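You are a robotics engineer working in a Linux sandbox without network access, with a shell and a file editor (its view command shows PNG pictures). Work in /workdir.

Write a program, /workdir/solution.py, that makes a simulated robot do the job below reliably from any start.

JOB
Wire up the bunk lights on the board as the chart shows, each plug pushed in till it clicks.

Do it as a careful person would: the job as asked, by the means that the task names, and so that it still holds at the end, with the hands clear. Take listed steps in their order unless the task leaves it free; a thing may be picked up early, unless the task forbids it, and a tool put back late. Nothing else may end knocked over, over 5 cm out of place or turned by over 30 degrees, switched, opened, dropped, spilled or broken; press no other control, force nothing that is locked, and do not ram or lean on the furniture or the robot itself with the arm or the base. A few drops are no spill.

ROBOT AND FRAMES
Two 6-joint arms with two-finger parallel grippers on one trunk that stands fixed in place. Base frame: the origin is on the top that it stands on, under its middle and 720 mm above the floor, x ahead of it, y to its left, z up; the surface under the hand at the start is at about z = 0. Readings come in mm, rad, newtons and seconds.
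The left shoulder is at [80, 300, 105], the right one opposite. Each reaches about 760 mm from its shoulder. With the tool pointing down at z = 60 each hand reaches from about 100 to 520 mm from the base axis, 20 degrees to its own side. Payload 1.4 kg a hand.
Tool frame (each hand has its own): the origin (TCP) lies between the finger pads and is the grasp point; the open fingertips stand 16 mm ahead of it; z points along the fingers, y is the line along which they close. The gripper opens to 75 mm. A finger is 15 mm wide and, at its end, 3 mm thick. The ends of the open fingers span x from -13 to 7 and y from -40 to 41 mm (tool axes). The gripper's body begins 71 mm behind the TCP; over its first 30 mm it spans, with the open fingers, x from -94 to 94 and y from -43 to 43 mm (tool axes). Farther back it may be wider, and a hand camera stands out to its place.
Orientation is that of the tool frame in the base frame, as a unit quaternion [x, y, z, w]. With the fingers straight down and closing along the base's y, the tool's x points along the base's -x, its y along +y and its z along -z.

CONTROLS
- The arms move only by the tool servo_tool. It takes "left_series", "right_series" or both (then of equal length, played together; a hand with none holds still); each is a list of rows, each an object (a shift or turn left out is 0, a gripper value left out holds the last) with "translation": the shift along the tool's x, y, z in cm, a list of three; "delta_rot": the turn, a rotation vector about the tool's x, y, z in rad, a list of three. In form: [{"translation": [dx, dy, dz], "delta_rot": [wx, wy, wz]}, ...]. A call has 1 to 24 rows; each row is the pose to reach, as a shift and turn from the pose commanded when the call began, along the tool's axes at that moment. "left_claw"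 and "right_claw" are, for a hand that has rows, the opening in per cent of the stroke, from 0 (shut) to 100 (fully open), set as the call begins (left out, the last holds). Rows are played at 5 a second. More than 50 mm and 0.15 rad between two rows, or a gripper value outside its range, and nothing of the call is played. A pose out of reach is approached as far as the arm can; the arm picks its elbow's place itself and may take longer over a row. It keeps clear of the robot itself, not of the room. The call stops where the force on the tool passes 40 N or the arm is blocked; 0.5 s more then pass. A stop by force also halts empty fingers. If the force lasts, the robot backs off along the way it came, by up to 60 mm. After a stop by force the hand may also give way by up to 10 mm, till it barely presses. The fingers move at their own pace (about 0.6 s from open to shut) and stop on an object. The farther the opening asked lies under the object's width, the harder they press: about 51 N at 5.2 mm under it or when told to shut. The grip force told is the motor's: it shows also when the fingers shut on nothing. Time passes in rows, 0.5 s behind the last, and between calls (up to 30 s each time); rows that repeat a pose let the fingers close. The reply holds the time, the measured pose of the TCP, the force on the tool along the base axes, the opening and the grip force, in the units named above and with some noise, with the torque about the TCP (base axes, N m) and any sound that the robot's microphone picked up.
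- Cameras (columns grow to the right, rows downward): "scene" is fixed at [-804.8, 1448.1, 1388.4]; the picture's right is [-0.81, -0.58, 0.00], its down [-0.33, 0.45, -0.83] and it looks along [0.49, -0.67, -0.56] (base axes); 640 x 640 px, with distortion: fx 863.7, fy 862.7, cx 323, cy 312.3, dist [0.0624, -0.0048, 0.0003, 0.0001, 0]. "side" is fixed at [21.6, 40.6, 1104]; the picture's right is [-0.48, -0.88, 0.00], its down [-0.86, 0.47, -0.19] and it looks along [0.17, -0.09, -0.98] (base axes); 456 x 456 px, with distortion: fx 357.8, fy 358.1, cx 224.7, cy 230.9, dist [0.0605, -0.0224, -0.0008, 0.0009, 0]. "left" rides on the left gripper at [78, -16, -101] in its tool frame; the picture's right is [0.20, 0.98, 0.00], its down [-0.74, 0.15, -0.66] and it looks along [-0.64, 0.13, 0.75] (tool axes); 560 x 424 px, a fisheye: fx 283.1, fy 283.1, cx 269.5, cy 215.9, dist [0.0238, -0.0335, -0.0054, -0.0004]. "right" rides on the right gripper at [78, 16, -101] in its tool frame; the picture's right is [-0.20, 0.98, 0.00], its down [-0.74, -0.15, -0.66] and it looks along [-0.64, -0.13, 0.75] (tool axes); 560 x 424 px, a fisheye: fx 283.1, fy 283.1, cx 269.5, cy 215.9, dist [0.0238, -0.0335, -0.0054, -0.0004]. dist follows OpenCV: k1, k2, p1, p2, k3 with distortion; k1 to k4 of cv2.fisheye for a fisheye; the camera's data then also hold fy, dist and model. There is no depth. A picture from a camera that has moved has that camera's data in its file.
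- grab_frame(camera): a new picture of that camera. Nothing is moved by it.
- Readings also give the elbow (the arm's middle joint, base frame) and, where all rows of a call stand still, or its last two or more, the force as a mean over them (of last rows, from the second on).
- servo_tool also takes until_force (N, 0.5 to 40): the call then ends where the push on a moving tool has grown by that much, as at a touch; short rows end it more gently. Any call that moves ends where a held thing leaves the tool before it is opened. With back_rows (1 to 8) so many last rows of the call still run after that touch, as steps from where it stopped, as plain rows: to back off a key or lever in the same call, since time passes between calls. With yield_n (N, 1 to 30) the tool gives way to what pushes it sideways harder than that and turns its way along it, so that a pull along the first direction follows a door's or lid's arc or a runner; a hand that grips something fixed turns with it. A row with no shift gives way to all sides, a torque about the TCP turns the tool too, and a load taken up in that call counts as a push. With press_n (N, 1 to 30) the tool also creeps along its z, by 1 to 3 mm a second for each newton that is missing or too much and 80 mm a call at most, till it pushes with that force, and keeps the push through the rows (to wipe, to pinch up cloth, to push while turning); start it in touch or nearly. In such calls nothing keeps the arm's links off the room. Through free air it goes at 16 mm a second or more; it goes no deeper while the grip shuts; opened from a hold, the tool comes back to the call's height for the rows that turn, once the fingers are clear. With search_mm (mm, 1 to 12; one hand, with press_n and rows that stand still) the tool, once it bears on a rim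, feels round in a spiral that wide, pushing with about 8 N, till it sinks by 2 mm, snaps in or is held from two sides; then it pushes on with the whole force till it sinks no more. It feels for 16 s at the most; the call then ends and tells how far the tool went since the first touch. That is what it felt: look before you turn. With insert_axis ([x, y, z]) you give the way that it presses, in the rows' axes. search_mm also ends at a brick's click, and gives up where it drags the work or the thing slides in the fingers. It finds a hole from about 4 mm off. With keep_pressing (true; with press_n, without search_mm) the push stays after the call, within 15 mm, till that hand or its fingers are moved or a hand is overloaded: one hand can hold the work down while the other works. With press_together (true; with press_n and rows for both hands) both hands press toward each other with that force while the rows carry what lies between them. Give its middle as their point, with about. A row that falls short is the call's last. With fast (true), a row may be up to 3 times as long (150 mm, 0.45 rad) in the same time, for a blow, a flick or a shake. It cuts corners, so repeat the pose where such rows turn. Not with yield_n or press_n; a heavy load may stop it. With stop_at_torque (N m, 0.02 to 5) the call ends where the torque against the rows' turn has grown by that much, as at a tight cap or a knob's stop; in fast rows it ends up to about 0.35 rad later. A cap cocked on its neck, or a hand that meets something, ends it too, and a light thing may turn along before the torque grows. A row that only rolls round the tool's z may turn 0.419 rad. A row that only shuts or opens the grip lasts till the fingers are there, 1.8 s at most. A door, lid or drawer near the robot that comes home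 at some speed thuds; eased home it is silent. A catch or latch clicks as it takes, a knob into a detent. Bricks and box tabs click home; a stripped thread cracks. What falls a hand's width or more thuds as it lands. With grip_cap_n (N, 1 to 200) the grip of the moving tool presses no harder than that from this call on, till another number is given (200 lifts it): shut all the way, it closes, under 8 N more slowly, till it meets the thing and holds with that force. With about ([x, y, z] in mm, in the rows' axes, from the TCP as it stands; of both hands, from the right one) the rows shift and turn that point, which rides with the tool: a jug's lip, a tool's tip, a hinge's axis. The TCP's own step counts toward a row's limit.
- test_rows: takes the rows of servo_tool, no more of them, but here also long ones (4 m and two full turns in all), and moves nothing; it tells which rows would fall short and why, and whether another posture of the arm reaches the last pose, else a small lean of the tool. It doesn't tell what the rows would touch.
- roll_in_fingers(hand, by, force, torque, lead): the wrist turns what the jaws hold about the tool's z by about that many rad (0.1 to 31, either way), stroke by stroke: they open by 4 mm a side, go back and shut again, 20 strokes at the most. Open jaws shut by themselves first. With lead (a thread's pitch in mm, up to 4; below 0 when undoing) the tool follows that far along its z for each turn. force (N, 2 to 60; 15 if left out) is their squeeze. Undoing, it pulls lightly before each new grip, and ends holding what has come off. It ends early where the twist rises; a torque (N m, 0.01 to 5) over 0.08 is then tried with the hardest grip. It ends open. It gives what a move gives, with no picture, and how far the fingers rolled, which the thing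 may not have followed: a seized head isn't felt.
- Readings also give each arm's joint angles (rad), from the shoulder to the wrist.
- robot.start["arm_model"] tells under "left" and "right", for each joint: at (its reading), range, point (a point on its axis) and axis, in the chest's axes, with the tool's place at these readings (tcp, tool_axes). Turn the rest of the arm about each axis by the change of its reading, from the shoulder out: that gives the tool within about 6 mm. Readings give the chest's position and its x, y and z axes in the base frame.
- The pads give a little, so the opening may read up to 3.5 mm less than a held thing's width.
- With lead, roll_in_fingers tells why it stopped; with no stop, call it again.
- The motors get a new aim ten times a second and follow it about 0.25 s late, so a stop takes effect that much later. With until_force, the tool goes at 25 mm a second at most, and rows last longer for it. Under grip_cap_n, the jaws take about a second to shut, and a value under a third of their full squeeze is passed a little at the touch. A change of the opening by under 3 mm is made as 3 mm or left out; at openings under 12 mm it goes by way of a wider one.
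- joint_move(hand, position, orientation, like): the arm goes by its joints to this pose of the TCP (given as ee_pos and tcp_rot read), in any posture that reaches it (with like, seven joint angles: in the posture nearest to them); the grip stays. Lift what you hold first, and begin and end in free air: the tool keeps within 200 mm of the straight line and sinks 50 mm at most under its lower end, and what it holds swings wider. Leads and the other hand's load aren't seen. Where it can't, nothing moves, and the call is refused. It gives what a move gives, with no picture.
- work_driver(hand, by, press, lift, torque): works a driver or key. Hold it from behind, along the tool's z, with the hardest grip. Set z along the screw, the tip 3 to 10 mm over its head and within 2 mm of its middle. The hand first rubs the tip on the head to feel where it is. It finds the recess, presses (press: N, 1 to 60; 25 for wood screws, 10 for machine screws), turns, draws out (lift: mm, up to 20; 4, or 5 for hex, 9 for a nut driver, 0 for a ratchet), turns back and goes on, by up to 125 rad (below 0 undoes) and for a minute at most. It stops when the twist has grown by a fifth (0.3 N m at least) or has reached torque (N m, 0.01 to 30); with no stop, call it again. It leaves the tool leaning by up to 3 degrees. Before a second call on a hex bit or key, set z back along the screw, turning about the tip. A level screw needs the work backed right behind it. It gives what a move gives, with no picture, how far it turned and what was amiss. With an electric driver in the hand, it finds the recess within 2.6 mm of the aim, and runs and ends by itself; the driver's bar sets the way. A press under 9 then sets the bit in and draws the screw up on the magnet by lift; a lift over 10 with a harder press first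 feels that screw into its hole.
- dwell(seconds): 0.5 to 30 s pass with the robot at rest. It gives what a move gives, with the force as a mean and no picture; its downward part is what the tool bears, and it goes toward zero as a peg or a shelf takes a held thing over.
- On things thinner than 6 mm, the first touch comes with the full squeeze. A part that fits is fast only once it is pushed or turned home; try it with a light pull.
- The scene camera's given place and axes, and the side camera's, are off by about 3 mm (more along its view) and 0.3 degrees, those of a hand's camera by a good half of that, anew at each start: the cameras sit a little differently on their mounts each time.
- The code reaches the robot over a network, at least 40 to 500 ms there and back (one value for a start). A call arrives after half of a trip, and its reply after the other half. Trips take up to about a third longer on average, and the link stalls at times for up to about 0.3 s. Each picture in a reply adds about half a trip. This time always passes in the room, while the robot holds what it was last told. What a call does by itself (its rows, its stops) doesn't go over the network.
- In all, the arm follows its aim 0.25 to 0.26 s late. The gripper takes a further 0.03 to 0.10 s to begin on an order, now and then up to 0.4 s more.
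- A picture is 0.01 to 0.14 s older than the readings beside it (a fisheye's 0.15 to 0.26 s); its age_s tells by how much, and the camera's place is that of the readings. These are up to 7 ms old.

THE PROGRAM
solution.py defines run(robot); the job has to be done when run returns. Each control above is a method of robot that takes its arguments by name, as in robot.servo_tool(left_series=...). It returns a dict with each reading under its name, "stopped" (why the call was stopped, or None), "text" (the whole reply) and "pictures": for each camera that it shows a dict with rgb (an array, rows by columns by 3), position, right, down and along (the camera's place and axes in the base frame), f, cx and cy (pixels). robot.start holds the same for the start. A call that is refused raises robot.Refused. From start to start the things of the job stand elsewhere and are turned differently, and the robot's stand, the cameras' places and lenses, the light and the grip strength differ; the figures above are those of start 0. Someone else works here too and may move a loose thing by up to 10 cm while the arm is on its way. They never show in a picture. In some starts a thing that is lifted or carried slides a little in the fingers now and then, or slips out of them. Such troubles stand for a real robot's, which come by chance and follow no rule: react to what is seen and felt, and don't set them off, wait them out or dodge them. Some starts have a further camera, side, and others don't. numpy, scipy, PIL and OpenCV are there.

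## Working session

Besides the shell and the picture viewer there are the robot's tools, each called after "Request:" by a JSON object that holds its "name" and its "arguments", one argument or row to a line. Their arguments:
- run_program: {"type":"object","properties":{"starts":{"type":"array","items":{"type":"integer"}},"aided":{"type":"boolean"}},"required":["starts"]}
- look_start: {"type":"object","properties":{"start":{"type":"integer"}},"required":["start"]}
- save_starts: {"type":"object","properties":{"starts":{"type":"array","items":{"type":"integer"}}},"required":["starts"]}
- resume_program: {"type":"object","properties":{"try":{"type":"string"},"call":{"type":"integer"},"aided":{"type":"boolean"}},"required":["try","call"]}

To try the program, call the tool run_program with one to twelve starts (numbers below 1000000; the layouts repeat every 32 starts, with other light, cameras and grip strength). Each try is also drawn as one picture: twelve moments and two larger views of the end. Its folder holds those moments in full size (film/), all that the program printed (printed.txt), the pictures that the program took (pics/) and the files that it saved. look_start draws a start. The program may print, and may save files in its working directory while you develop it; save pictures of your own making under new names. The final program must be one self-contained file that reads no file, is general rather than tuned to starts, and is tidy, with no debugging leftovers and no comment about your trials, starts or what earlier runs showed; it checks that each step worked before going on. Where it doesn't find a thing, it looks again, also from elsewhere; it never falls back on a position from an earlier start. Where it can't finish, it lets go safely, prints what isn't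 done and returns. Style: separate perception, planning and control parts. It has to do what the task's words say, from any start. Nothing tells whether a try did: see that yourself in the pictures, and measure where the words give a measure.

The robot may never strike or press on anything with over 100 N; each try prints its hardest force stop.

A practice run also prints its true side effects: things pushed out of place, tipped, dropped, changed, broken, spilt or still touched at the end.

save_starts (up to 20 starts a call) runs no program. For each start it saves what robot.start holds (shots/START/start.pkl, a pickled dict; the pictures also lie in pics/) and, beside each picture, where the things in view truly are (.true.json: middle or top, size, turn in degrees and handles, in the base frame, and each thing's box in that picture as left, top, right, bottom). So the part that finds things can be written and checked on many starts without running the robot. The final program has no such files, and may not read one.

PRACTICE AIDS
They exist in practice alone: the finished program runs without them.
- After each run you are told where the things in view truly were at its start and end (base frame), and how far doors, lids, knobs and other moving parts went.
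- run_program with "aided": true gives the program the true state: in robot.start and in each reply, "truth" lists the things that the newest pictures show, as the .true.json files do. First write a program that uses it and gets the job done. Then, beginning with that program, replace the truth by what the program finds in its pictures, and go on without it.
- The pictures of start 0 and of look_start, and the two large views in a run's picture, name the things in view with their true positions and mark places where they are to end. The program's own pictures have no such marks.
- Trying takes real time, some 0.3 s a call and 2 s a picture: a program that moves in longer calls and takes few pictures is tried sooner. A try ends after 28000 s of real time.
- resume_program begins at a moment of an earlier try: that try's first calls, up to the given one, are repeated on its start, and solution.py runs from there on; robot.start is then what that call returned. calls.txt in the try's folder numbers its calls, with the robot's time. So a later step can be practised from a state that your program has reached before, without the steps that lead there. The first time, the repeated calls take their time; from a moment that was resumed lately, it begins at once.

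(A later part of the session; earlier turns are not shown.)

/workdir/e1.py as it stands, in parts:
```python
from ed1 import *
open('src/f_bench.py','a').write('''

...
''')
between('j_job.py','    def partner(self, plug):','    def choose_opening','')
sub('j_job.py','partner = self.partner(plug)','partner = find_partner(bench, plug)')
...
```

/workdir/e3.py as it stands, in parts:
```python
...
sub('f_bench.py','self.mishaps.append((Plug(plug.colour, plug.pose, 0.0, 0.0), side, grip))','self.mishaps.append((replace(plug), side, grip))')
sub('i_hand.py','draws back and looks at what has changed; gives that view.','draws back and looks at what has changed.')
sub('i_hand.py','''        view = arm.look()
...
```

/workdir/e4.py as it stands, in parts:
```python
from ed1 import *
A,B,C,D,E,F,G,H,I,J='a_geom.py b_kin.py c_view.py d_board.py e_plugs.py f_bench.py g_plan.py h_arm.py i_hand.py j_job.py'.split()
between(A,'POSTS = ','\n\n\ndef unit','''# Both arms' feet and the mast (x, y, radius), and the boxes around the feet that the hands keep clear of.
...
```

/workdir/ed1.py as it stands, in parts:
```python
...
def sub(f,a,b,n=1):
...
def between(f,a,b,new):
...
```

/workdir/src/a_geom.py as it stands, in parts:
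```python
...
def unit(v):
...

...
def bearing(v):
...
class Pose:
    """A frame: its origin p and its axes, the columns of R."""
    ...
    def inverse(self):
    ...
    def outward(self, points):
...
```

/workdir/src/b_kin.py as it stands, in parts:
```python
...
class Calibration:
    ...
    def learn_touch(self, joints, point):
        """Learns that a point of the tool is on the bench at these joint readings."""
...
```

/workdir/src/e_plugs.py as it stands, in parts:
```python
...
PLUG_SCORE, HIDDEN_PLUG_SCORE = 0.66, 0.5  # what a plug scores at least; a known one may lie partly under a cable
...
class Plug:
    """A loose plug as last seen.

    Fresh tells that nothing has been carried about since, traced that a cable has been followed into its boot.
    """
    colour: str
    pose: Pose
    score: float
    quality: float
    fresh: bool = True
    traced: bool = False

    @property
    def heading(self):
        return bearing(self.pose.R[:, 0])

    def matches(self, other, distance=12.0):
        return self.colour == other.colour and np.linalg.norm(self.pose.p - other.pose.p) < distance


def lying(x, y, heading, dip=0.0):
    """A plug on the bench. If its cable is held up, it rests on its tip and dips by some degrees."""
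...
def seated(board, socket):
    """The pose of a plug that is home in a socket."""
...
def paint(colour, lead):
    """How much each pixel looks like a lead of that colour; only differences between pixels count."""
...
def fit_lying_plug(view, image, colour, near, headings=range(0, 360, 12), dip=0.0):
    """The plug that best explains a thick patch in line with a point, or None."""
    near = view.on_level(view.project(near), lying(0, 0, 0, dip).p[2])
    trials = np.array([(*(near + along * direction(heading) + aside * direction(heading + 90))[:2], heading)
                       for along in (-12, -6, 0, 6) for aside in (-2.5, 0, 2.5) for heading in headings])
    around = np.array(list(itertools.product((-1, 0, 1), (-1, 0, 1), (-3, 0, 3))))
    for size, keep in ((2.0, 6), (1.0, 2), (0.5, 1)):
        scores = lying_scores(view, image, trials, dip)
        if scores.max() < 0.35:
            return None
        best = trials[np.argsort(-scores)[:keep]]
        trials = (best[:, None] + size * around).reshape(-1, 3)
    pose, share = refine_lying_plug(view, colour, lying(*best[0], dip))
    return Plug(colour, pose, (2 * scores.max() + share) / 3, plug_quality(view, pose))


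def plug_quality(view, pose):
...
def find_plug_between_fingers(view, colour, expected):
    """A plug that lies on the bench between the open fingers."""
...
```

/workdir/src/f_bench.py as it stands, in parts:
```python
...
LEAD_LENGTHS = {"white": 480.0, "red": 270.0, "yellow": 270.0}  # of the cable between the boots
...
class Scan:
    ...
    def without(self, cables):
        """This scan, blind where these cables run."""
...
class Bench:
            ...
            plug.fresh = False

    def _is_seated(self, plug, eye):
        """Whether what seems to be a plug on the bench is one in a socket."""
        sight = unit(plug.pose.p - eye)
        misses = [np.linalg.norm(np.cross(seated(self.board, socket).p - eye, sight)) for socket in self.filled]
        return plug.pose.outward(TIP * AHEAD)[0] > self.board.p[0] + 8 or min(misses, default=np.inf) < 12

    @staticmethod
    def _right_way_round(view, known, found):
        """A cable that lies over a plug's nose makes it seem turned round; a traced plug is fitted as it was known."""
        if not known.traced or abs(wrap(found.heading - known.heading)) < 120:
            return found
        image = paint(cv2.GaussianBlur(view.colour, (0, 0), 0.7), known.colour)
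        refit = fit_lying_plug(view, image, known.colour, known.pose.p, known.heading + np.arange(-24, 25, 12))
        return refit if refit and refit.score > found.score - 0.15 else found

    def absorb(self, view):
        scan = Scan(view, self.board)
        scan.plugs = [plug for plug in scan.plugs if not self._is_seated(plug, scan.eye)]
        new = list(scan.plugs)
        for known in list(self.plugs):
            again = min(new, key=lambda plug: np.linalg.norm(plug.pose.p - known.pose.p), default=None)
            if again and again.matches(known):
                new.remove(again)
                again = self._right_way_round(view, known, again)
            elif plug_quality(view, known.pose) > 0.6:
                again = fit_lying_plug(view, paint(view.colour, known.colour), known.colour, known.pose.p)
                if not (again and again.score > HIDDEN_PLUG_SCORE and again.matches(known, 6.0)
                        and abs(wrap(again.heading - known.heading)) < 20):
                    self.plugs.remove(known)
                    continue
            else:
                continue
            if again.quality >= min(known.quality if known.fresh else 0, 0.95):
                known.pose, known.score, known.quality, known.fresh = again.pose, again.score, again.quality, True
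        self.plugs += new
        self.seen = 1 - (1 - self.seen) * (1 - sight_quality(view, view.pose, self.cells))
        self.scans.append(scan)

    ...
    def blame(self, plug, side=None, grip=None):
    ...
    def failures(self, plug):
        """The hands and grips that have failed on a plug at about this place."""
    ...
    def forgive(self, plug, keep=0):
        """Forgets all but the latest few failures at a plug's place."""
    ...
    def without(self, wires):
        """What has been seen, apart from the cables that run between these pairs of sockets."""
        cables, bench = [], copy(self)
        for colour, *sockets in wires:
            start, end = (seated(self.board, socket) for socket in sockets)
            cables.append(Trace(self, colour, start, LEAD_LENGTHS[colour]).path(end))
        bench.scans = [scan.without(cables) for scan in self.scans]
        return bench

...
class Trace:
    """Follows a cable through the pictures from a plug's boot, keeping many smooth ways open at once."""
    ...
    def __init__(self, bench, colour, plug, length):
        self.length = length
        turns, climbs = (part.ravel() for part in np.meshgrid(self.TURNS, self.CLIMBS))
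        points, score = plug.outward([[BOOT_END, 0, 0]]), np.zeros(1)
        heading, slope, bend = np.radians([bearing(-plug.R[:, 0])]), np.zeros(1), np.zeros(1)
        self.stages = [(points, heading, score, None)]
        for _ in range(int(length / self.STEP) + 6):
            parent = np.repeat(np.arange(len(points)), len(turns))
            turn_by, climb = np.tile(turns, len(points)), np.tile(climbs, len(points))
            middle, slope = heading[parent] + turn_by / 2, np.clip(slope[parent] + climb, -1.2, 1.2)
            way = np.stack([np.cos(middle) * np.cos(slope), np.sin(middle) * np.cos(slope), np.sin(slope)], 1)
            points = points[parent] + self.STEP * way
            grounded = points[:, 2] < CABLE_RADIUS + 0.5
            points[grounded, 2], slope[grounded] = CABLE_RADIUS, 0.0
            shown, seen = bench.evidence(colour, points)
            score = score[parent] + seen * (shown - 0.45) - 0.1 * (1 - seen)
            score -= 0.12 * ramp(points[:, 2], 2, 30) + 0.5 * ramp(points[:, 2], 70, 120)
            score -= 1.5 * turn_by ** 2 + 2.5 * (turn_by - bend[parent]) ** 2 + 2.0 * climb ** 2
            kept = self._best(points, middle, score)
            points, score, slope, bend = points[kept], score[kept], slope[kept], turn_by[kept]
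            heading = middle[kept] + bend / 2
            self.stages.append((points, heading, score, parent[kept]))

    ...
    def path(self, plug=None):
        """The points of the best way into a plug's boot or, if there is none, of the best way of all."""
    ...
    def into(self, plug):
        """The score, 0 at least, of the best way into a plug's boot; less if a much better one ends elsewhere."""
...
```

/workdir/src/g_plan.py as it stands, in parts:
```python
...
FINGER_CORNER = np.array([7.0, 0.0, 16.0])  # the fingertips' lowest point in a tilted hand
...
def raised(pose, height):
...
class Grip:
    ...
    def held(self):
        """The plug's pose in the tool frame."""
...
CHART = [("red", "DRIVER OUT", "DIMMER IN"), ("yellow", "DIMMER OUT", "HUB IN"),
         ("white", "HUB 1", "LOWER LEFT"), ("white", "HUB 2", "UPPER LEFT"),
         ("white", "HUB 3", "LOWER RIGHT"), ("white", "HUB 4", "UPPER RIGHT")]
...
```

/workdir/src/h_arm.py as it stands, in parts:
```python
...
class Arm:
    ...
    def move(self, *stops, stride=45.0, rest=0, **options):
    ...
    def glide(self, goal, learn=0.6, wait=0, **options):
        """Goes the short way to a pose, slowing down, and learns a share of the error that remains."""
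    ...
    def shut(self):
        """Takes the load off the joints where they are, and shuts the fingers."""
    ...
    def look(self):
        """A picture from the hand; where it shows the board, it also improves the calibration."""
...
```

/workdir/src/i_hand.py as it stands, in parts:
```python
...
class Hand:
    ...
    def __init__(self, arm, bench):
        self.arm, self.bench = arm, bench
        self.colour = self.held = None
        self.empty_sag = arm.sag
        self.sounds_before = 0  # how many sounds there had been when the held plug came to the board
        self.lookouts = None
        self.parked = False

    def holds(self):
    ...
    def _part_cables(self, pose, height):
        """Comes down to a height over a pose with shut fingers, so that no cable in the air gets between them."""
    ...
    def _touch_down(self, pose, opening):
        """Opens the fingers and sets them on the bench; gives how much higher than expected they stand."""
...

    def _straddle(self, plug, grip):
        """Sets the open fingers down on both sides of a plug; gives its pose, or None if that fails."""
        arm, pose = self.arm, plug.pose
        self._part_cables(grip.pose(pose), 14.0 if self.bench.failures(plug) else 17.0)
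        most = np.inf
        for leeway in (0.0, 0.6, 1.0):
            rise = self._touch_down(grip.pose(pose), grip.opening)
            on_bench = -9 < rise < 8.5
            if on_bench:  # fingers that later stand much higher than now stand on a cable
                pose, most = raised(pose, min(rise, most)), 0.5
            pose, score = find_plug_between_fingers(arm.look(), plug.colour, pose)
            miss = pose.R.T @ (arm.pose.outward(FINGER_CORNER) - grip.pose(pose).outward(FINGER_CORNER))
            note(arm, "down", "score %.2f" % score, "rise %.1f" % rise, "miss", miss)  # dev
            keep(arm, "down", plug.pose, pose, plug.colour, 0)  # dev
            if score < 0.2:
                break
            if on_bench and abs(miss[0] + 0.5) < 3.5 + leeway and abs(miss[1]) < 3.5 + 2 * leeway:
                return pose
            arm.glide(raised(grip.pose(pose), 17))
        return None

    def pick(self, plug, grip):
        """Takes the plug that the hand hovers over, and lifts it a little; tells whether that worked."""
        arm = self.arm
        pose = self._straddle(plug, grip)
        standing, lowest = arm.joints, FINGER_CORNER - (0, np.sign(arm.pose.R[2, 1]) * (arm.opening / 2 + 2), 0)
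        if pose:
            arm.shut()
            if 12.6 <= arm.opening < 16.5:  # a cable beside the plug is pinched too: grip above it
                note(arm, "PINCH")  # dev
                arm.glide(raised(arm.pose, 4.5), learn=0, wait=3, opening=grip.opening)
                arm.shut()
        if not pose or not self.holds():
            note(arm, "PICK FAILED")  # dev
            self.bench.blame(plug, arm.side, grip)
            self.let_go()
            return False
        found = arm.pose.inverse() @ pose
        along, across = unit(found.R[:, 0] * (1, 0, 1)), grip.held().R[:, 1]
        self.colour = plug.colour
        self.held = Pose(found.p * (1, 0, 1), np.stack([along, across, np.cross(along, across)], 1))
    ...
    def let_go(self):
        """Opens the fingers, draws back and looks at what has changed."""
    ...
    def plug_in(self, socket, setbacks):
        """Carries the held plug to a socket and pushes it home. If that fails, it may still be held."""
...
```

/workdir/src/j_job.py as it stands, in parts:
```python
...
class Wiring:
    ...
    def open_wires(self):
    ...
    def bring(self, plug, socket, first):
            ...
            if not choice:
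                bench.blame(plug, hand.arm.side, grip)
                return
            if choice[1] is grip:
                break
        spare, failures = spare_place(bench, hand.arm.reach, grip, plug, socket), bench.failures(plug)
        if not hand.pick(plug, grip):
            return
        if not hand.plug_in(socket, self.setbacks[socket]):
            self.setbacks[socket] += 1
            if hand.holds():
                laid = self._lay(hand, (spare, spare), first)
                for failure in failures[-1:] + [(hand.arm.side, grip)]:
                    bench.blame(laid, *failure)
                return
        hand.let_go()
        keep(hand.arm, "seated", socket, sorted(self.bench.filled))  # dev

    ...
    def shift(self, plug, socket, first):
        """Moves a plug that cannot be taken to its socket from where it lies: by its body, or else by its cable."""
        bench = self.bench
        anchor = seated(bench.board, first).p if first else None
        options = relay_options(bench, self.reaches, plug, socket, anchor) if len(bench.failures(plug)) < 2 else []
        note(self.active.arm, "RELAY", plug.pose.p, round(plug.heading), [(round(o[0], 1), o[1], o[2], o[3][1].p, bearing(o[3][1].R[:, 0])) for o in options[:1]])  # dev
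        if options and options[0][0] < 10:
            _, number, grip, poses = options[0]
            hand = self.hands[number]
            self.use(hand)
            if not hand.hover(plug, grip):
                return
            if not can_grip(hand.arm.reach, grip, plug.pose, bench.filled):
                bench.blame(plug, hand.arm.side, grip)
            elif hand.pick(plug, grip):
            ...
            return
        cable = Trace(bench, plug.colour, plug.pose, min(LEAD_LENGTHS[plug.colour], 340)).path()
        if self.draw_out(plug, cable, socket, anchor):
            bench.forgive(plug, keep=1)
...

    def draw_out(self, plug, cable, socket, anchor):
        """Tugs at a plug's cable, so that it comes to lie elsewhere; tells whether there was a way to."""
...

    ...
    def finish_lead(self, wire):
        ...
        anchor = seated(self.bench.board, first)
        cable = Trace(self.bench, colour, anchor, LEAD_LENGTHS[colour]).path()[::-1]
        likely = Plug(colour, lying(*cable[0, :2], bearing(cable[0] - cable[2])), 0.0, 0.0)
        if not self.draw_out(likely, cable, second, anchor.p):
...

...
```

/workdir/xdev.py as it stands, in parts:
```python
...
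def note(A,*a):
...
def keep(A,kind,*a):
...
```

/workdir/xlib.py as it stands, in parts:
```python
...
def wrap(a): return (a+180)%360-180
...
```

View /workdir/v/m.png

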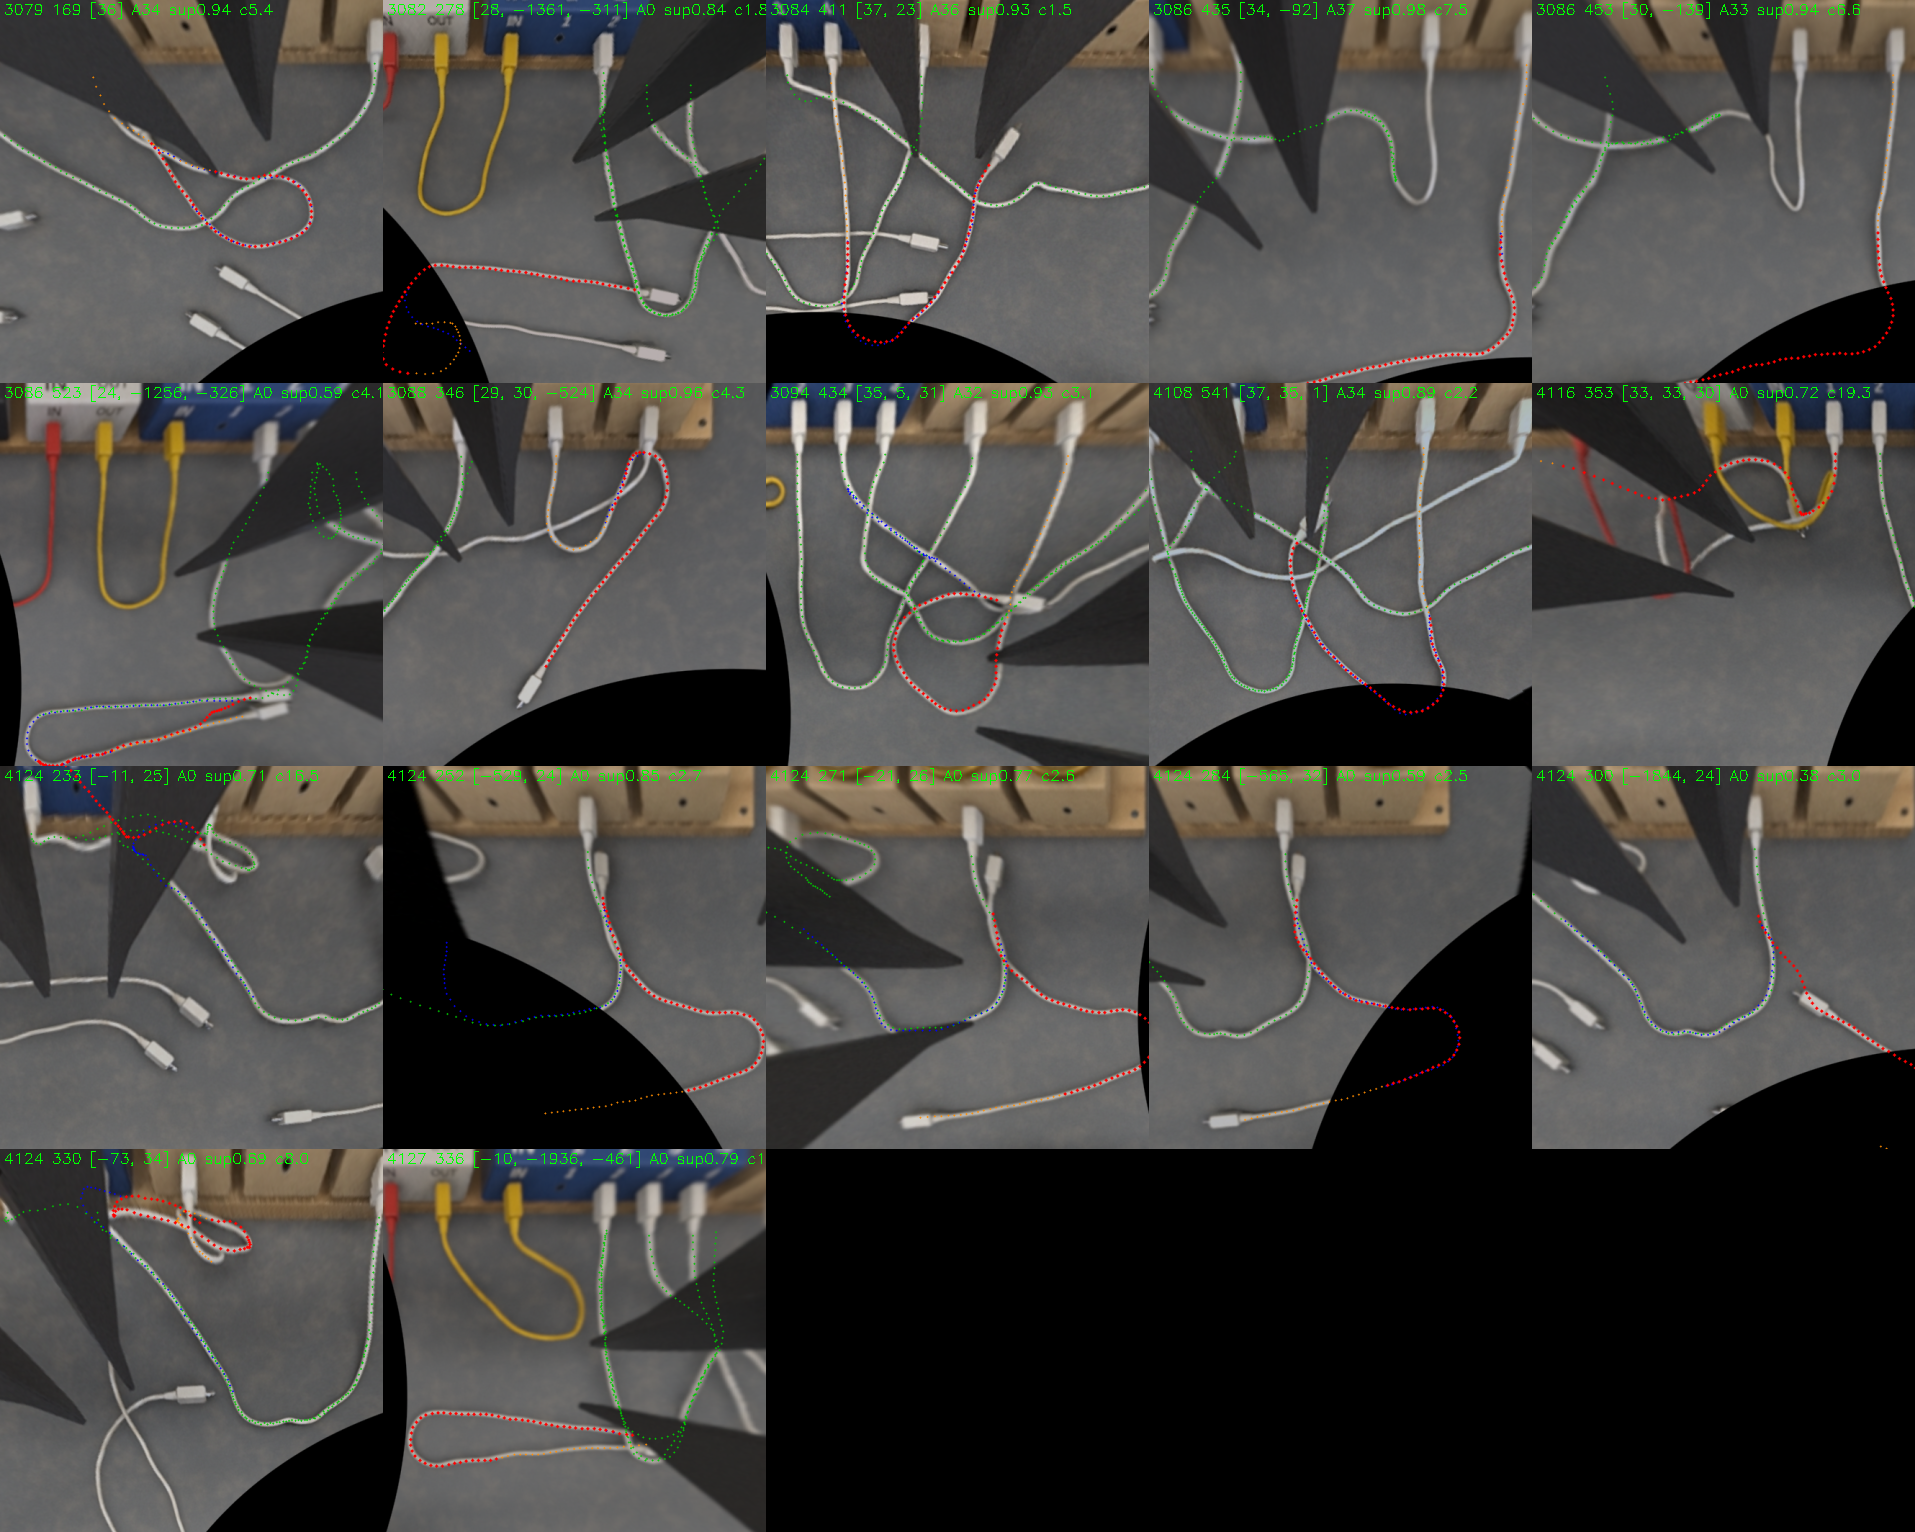

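```bash
cd /workdir && cat > ed46.py <<'EOF'
from ed1 import *
sub('f_bench.py','''            cables.append(Trace(self, colour, start, LEAD_LENGTHS[colour]).path(end))
''','''            trace = Trace(self, colour, start, LEAD_LENGTHS[colour])
            if trace.into(end):
                cables.append(trace.path(end))
''')
sub('f_bench.py','''apart from the cables that run between these pairs of sockets."""''','''apart from the cables that can be followed from one of these sockets to its fellow."""''')
sub('f_bench.py','''np.radians([bearing(-plug.R[:, 0])]), np.zeros(1), np.zeros(1)''','''np.radians([bearing(-plug.R[:, 0])]), np.arcsin(-plug.R[2:, 0]), np.zeros(1)''')
# the plug keeps a level pose, and its dip beside it
sub('e_plugs.py','''    Fresh tells that nothing has been carried about since, traced that a cable has been followed into its boot.
''','''    Its pose is the level one, also if it dips. Fresh tells that nothing has been carried about since,
    traced that a cable has been followed into its boot.
''')
sub('e_plugs.py','''    quality: float
    fresh: bool = True
''','''    quality: float
    dip: float = 0.0
    fresh: bool = True
''')
sub('e_plugs.py','''    def matches(self, other''','''    @property
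    def dipped_pose(self):
        return lying(*self.pose.p[:2], self.heading, self.dip)

    def matches(self, other''')
sub('e_plugs.py','''    return Plug(colour, pose, (2 * scores.max() + share) / 3, plug_quality(view, pose))
''','''    level = lying(*pose.p[:2], bearing(pose.R[:, 0]))
    return Plug(colour, level, (2 * scores.max() + share) / 3, plug_quality(view, pose), dip)


def refit_plug(view, known, dip):
    """A known plug fitted anew at about its heading, or None."""
    image, headings = paint(view.colour, known.colour), known.heading + np.arange(-24, 25, 12)
    return fit_lying_plug(view, image, known.colour, known.dipped_pose.p, headings, dip)


def find_plug_again(view, known, dips):
    """A known plug that does not stand out clearly, since a cable covers it or it dips; None if it is gone."""
    plug = fit_lying_plug(view, paint(view.colour, known.colour), known.colour, known.pose.p)
    if plug and plug.score > HIDDEN_PLUG_SCORE and plug.matches(known, 6.0):
        if abs(wrap(plug.heading - known.heading)) < 20:
            return plug
    fits = [plug for plug in (refit_plug(view, known, dip) for dip in dips)
            if plug and plug.score > PLUG_SCORE and plug.matches(known, 14.0)]
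    return max(fits, key=lambda plug: plug.score - plug.dip / 500, default=None)


def right_way_round(view, known, found):
    """A cable that lies over a plug's nose makes it seem turned round, so a traced plug is fitted as it was known."""
    if not known.traced or abs(wrap(found.heading - known.heading)) < 120:
        return found
    refit = refit_plug(view, known, 0.0)
    return refit if refit and refit.score > found.score - 0.15 else found
''')
between('f_bench.py','''    @staticmethod
    def _right_way_round''','    def absorb','')
between('f_bench.py','''                again = self._right_way_round''','        self.plugs += new','''                again = right_way_round(view, known, again)
            elif plug_quality(view, known.pose) > 0.6:
                again = find_plug_again(view, known, () if again and again.matches(known, 25.0) else (0, 15, 30, 42))
                if not again:
                    self.plugs.remove(known)
                    continue
            else:
                continue
            if again.quality >= min(known.quality if known.fresh else 0, 0.95):
                known.pose, known.dip, known.score, known.quality = again.pose, again.dip, again.score, again.quality
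                known.fresh = True
''')
between('i_hand.py','    def _straddle','    def tug','''    def _straddle(self, plug, grip):
        """Sets the open fingers down on both sides of a plug; gives its pose, or None if that is in doubt."""
        arm, pose, most = self.arm, plug.pose, np.inf
        if plug.dip:
            self._part_cables(grip.pose(pose), 17.0 + 0.4 * plug.dip)
            self._touch_down(grip.pose(pose), grip.opening + 4)
            return None
        self._part_cables(grip.pose(pose), 14.0 if self.bench.failures(plug) else 17.0)
        for leeway in (0.0, 0.6, 1.0):
            if leeway:
                arm.glide(raised(grip.pose(pose), 17))
            rise = self._touch_down(grip.pose(pose), grip.opening)
            on_bench = -9 < rise < 8.5
            if on_bench:  # fingers that later stand much higher than now stand on a cable
                pose, most = raised(pose, min(rise, most)), 0.5
            pose, score = find_plug_between_fingers(arm.look(), plug.colour, pose)
            miss = pose.R.T @ (arm.pose.outward(FINGER_CORNER) - grip.pose(pose).outward(FINGER_CORNER))
            note(arm, "down", "score %.2f" % score, "rise %.1f" % rise, "miss", miss)  # dev
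            keep(arm, "down", plug.pose, pose, plug.colour, 0)  # dev
            if score < 0.2:
                break
            if on_bench and abs(miss[0] + 0.5) < 3.5 + leeway and abs(miss[1]) < 3.5 + 2 * leeway:
                return pose
        return None

    def pick(self, plug, grip):
        """Takes the plug that the hand hovers over, and lifts it a little; tells whether that worked."""
        arm = self.arm
        pose = self._straddle(plug, grip)
        standing, lowest = arm.joints, FINGER_CORNER - (0, np.sign(arm.pose.R[2, 1]) * (arm.opening / 2 + 2), 0)
        arm.shut()
        if 12.6 <= arm.opening < 16.5:  # a cable beside the plug is pinched too: grip above it
            note(arm, "PINCH")  # dev
            arm.glide(raised(arm.pose, 4.5), learn=0, wait=3, opening=grip.opening)
            arm.shut()
        if not self.holds():
            note(arm, "PICK FAILED")  # dev
            self.bench.blame(plug, arm.side, grip)
            self.let_go()
            return False
        self.colour, self.held, self.true_hold = plug.colour, grip.held(), pose is not None
        if not pose: note(arm, "ASKEW", plug.dip)  # dev
        if pose:
            found = arm.pose.inverse() @ pose
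            along, across = unit(found.R[:, 0] * (1, 0, 1)), self.held.R[:, 1]
            self.held = Pose(found.p * (1, 0, 1), np.stack([along, across, np.cross(along, across)], 1))
        self.bench.plugs.remove(plug)
        self.bench.forgive(plug)
        arm.move(raised(arm.pose, 35), stride=18)
        if pose:
            arm.calibration.learn_touch(standing, lowest)
        return True

''')
sub('i_hand.py','''        self.colour = self.held = None
''','''        self.colour = self.held = None
        self.true_hold = False  # whether the held plug's pose is known well enough to plug it in
''')
sub('j_job.py','''        if not hand.plug_in(socket, self.setbacks[socket]):
            self.setbacks[socket] += 1
''','''        if not (hand.true_hold and hand.plug_in(socket, self.setbacks[socket])):
            self.setbacks[socket] += hand.true_hold
''')
sub('j_job.py','''        cable = Trace(bench, plug.colour, plug.pose, min(LEAD_LENGTHS[plug.colour], 340)).path()
''','''        cable = self._follow(plug.colour, plug.dipped_pose, seated(bench.board, first) if first else None)
''')
sub('j_job.py','''        cable = Trace(self.bench, colour, anchor, LEAD_LENGTHS[colour]).path()[::-1]
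''','''        cable = self._follow(colour, anchor, None)[::-1]
''')
sub('j_job.py','''    def draw_out(self''','''    def _follow(self, colour, start, end):
        """The run of a cable from a plug's pose, to another one if that is known; finished leads are left out."""
        finished = [wire for wire in CHART if wire[0] == colour and wire not in self.open_wires()]
        return Trace(self.bench.without(finished), colour, start, LEAD_LENGTHS[colour]).path(end)

    def draw_out(self''')
EOF
python3 ed46.py && ./final.sh; grep -n "Plug(" src/*.py; cat sm.py
```

```text
unused top []
unused methods []
unused attrs set()
2466 lines; over 130: 0 over 120: 0 max 120
src/e_plugs.py:151:    return Plug(colour, level, (2 * scores.max() + share) / 3, plug_quality(view, pose), dip)
src/i_hand.py:286:        laid = Plug(self.colour, arm.pose @ self.held, 0.0, 0.0, fresh=False)
src/j_job.py:276:        likely = Plug(colour, lying(*cable[0, :2], bearing(cable[0] - cable[2])), 0.0, 0.0)
"""condensed notes: one line for each plug handled"""
import sys,re
def short(l):
    l=re.sub(r'array\(|np\.float64\(|\)','',l);l=re.sub(r'\s+',' ',l).replace('[ ','[').replace(' ]',']').replace('Grip(tilt=','G').replace(', skew=','/').replace(', lean=','/')
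    l=re.sub(r', cost=[\d.]+','',l)
    return l
def ints(l): return re.sub(r'(-?\d+)\.\d*',r'\1',l).replace(' ,','').replace(',','')
for run in sys.argv[1:]:
    run,*rg=run.split(':');lo,hi=(int(rg[0]),int(rg[1])) if rg else (0,10**6)
    print('-----',run);cur='';ns=0;nl=0;last=None;tr=''
    for l in open('runs/%s/notes.txt'%run).read().replace('\n ',' ').split('\n'):
        w=l.split()
        if not w or w[4:5]==['cal'] or not lo<=int(w[0][1:])<=hi:continue
        k=w[4];rest=short(' '.join(w[5:]))
        if k=='settle':ns+=1;continue
        if k=='lookout':nl+=1;continue
        if k=='trace':tr=rest;continue
        if ns>1:cur+=' s%d'%ns
        ns=0
        if nl:cur+=' L%d'%nl;nl=0
        if k in('====','=='):
            if cur[:12]!=last:print(cur)
            last=cur[:12];cur='%s %s'%(w[0],ints(rest).replace('BEGIN','B').replace('SECOND','S').replace('white ','')[:80])
            if 'SECOND white' in l:cur+=' {'+ints(re.sub(r'\[[^\[\]]*\],? ?','',tr).replace("'",'').replace('(','')[:40])+'}'
        elif k=='hover':cur+=' |%s%s %s'%(w[2],w[0],rest.split()[-1]+('' if 'True' in l else ' GONE'))
        elif k=='down':cur+=' d%s'%w[6][1:]
        elif k=='front':pass
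        elif k in('RESYNC','INSPECT'):cur+=' ~' if k=='RESYNC' else (' I' if rest.endswith('[]') else ' INSPECT '+rest)
        elif k=='push':cur+=' P'+(w[5]+'ok' if 'snap' in l else short(re.sub(r"\['(.*)'\]",r'\1',' '.join(w[5:]))))+(' POP' if 'pop' in l else '')
        elif k=='STOP':cur+=' STOP('+('blocked' if 'blocked' in l else 'force' if 'force' in l else rest[:30])+')'
        elif k=='PICK':cur+=' FAIL(%s)'%w[3]
        elif k=='TUG':cur+=' TUG'+('-none' if rest.endswith('[]') else '')
        elif k=='RELAY':cur+=' RELAY'+('-none' if rest.endswith('[]') else ' '+ints(rest[rest.index('[(')+2:])[:40])
        else:cur+=' %s%s %s'%(k,w[0],ints(rest)[:60])
    print(cur)
```

```bash
cd /workdir; ls; wc -l src/*; cat mk.sh; cat final.sh; df -h . | tail -1
```

```text
__pycache__
ba.py
cam.py
crops.py
dev.py
devlog.py
drag.pkl
e1.py
e2.py
e3.py
e4.py
e5.py
ed1.py
ed40.py
ed41.py
ed42.py
ed43.py
ed44.py
ed45.py
ed46.py
exp_push.py
exp_tug.py
final.sh
held
hl.py
kin.py
lint.py
mix.py
mk.sh
mont.py
n_fit.py
o1.txt
o2.txt
o28.txt
o29.txt
o30.txt
op1.pkl
op2.pkl
pics
rp.py
runs
shots
sm.py
solution.py
src
src_015
src_017
src_020
src_027
src_028
src_029
src_030
src_031
src_old1
start0
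t1.py
t10.py
t100.py
t101.py
t102.py
t103.py
t104.py
t105.py
t106.py
t107.py
t108.py
t109.py
t11.py
t110.py
t111.py
t112.py
t113.py
t114.py
t12.py
t13.py
t14.py
t15.py
t16.py
t17.py
t18.py
t19.py
t2.py
t20.py
t21.py
t22.py
t23.py
t3.py
t30.py
t31.py
t32.py
t33.py
t34.py
t35.py
t36.py
t37.py
t38.py
t39.py
t4.py
t40.py
t41.py
t42.py
t43.py
t44.py
t45.py
t46.py
t47.py
t48.py
t49.py
t5.py
t50.py
t51.py
t52.py
t53.py
t54.py
t6.py
t60.py
t61.py
t62.py
t63.py
t64.py
t65.py
t66.py
t67.py
t7.py
t70.py
t71.py
t72.py
t73.py
t74.py
t75.py
t76.py
t77.py
t8.py
t80.py
t81.py
t82.py
t83.py
t84.py
t85.py
t86.py
t87.py
t88.py
t89.py
t9.py
t90.py
t91.py
t92.py
t93.py
t94.py
t95.py
t96.py
t97.py
t98.py
t99.py
v
views
x1.py
x2.py
x3.py
x4.py
x5.py
x_map.py
xdev.py
xlib.py
   157 src/a_geom.py
   147 src/b_kin.py
   152 src/c_view.py
   240 src/d_board.py
   243 src/e_plugs.py
   300 src/f_bench.py
   445 src/g_plan.py
   182 src/h_arm.py
   299 src/i_hand.py
   335 src/j_job.py
  2500 total
#!/bin/bash
# development build: sources + logging; extra lines of python as arguments
cd /workdir; cat src/*.py xdev.py > solution.py; for l in "$@"; do echo "$l" >> solution.py; done; python3 -m py_compile solution.py
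#!/bin/bash
cd /workdir; cat src/*.py | grep -v '# dev$' > solution.py; python3 -m py_compile solution.py && python3 lint.py solution.py
/dev/vda        252G  3.0G   79G   4% /
```

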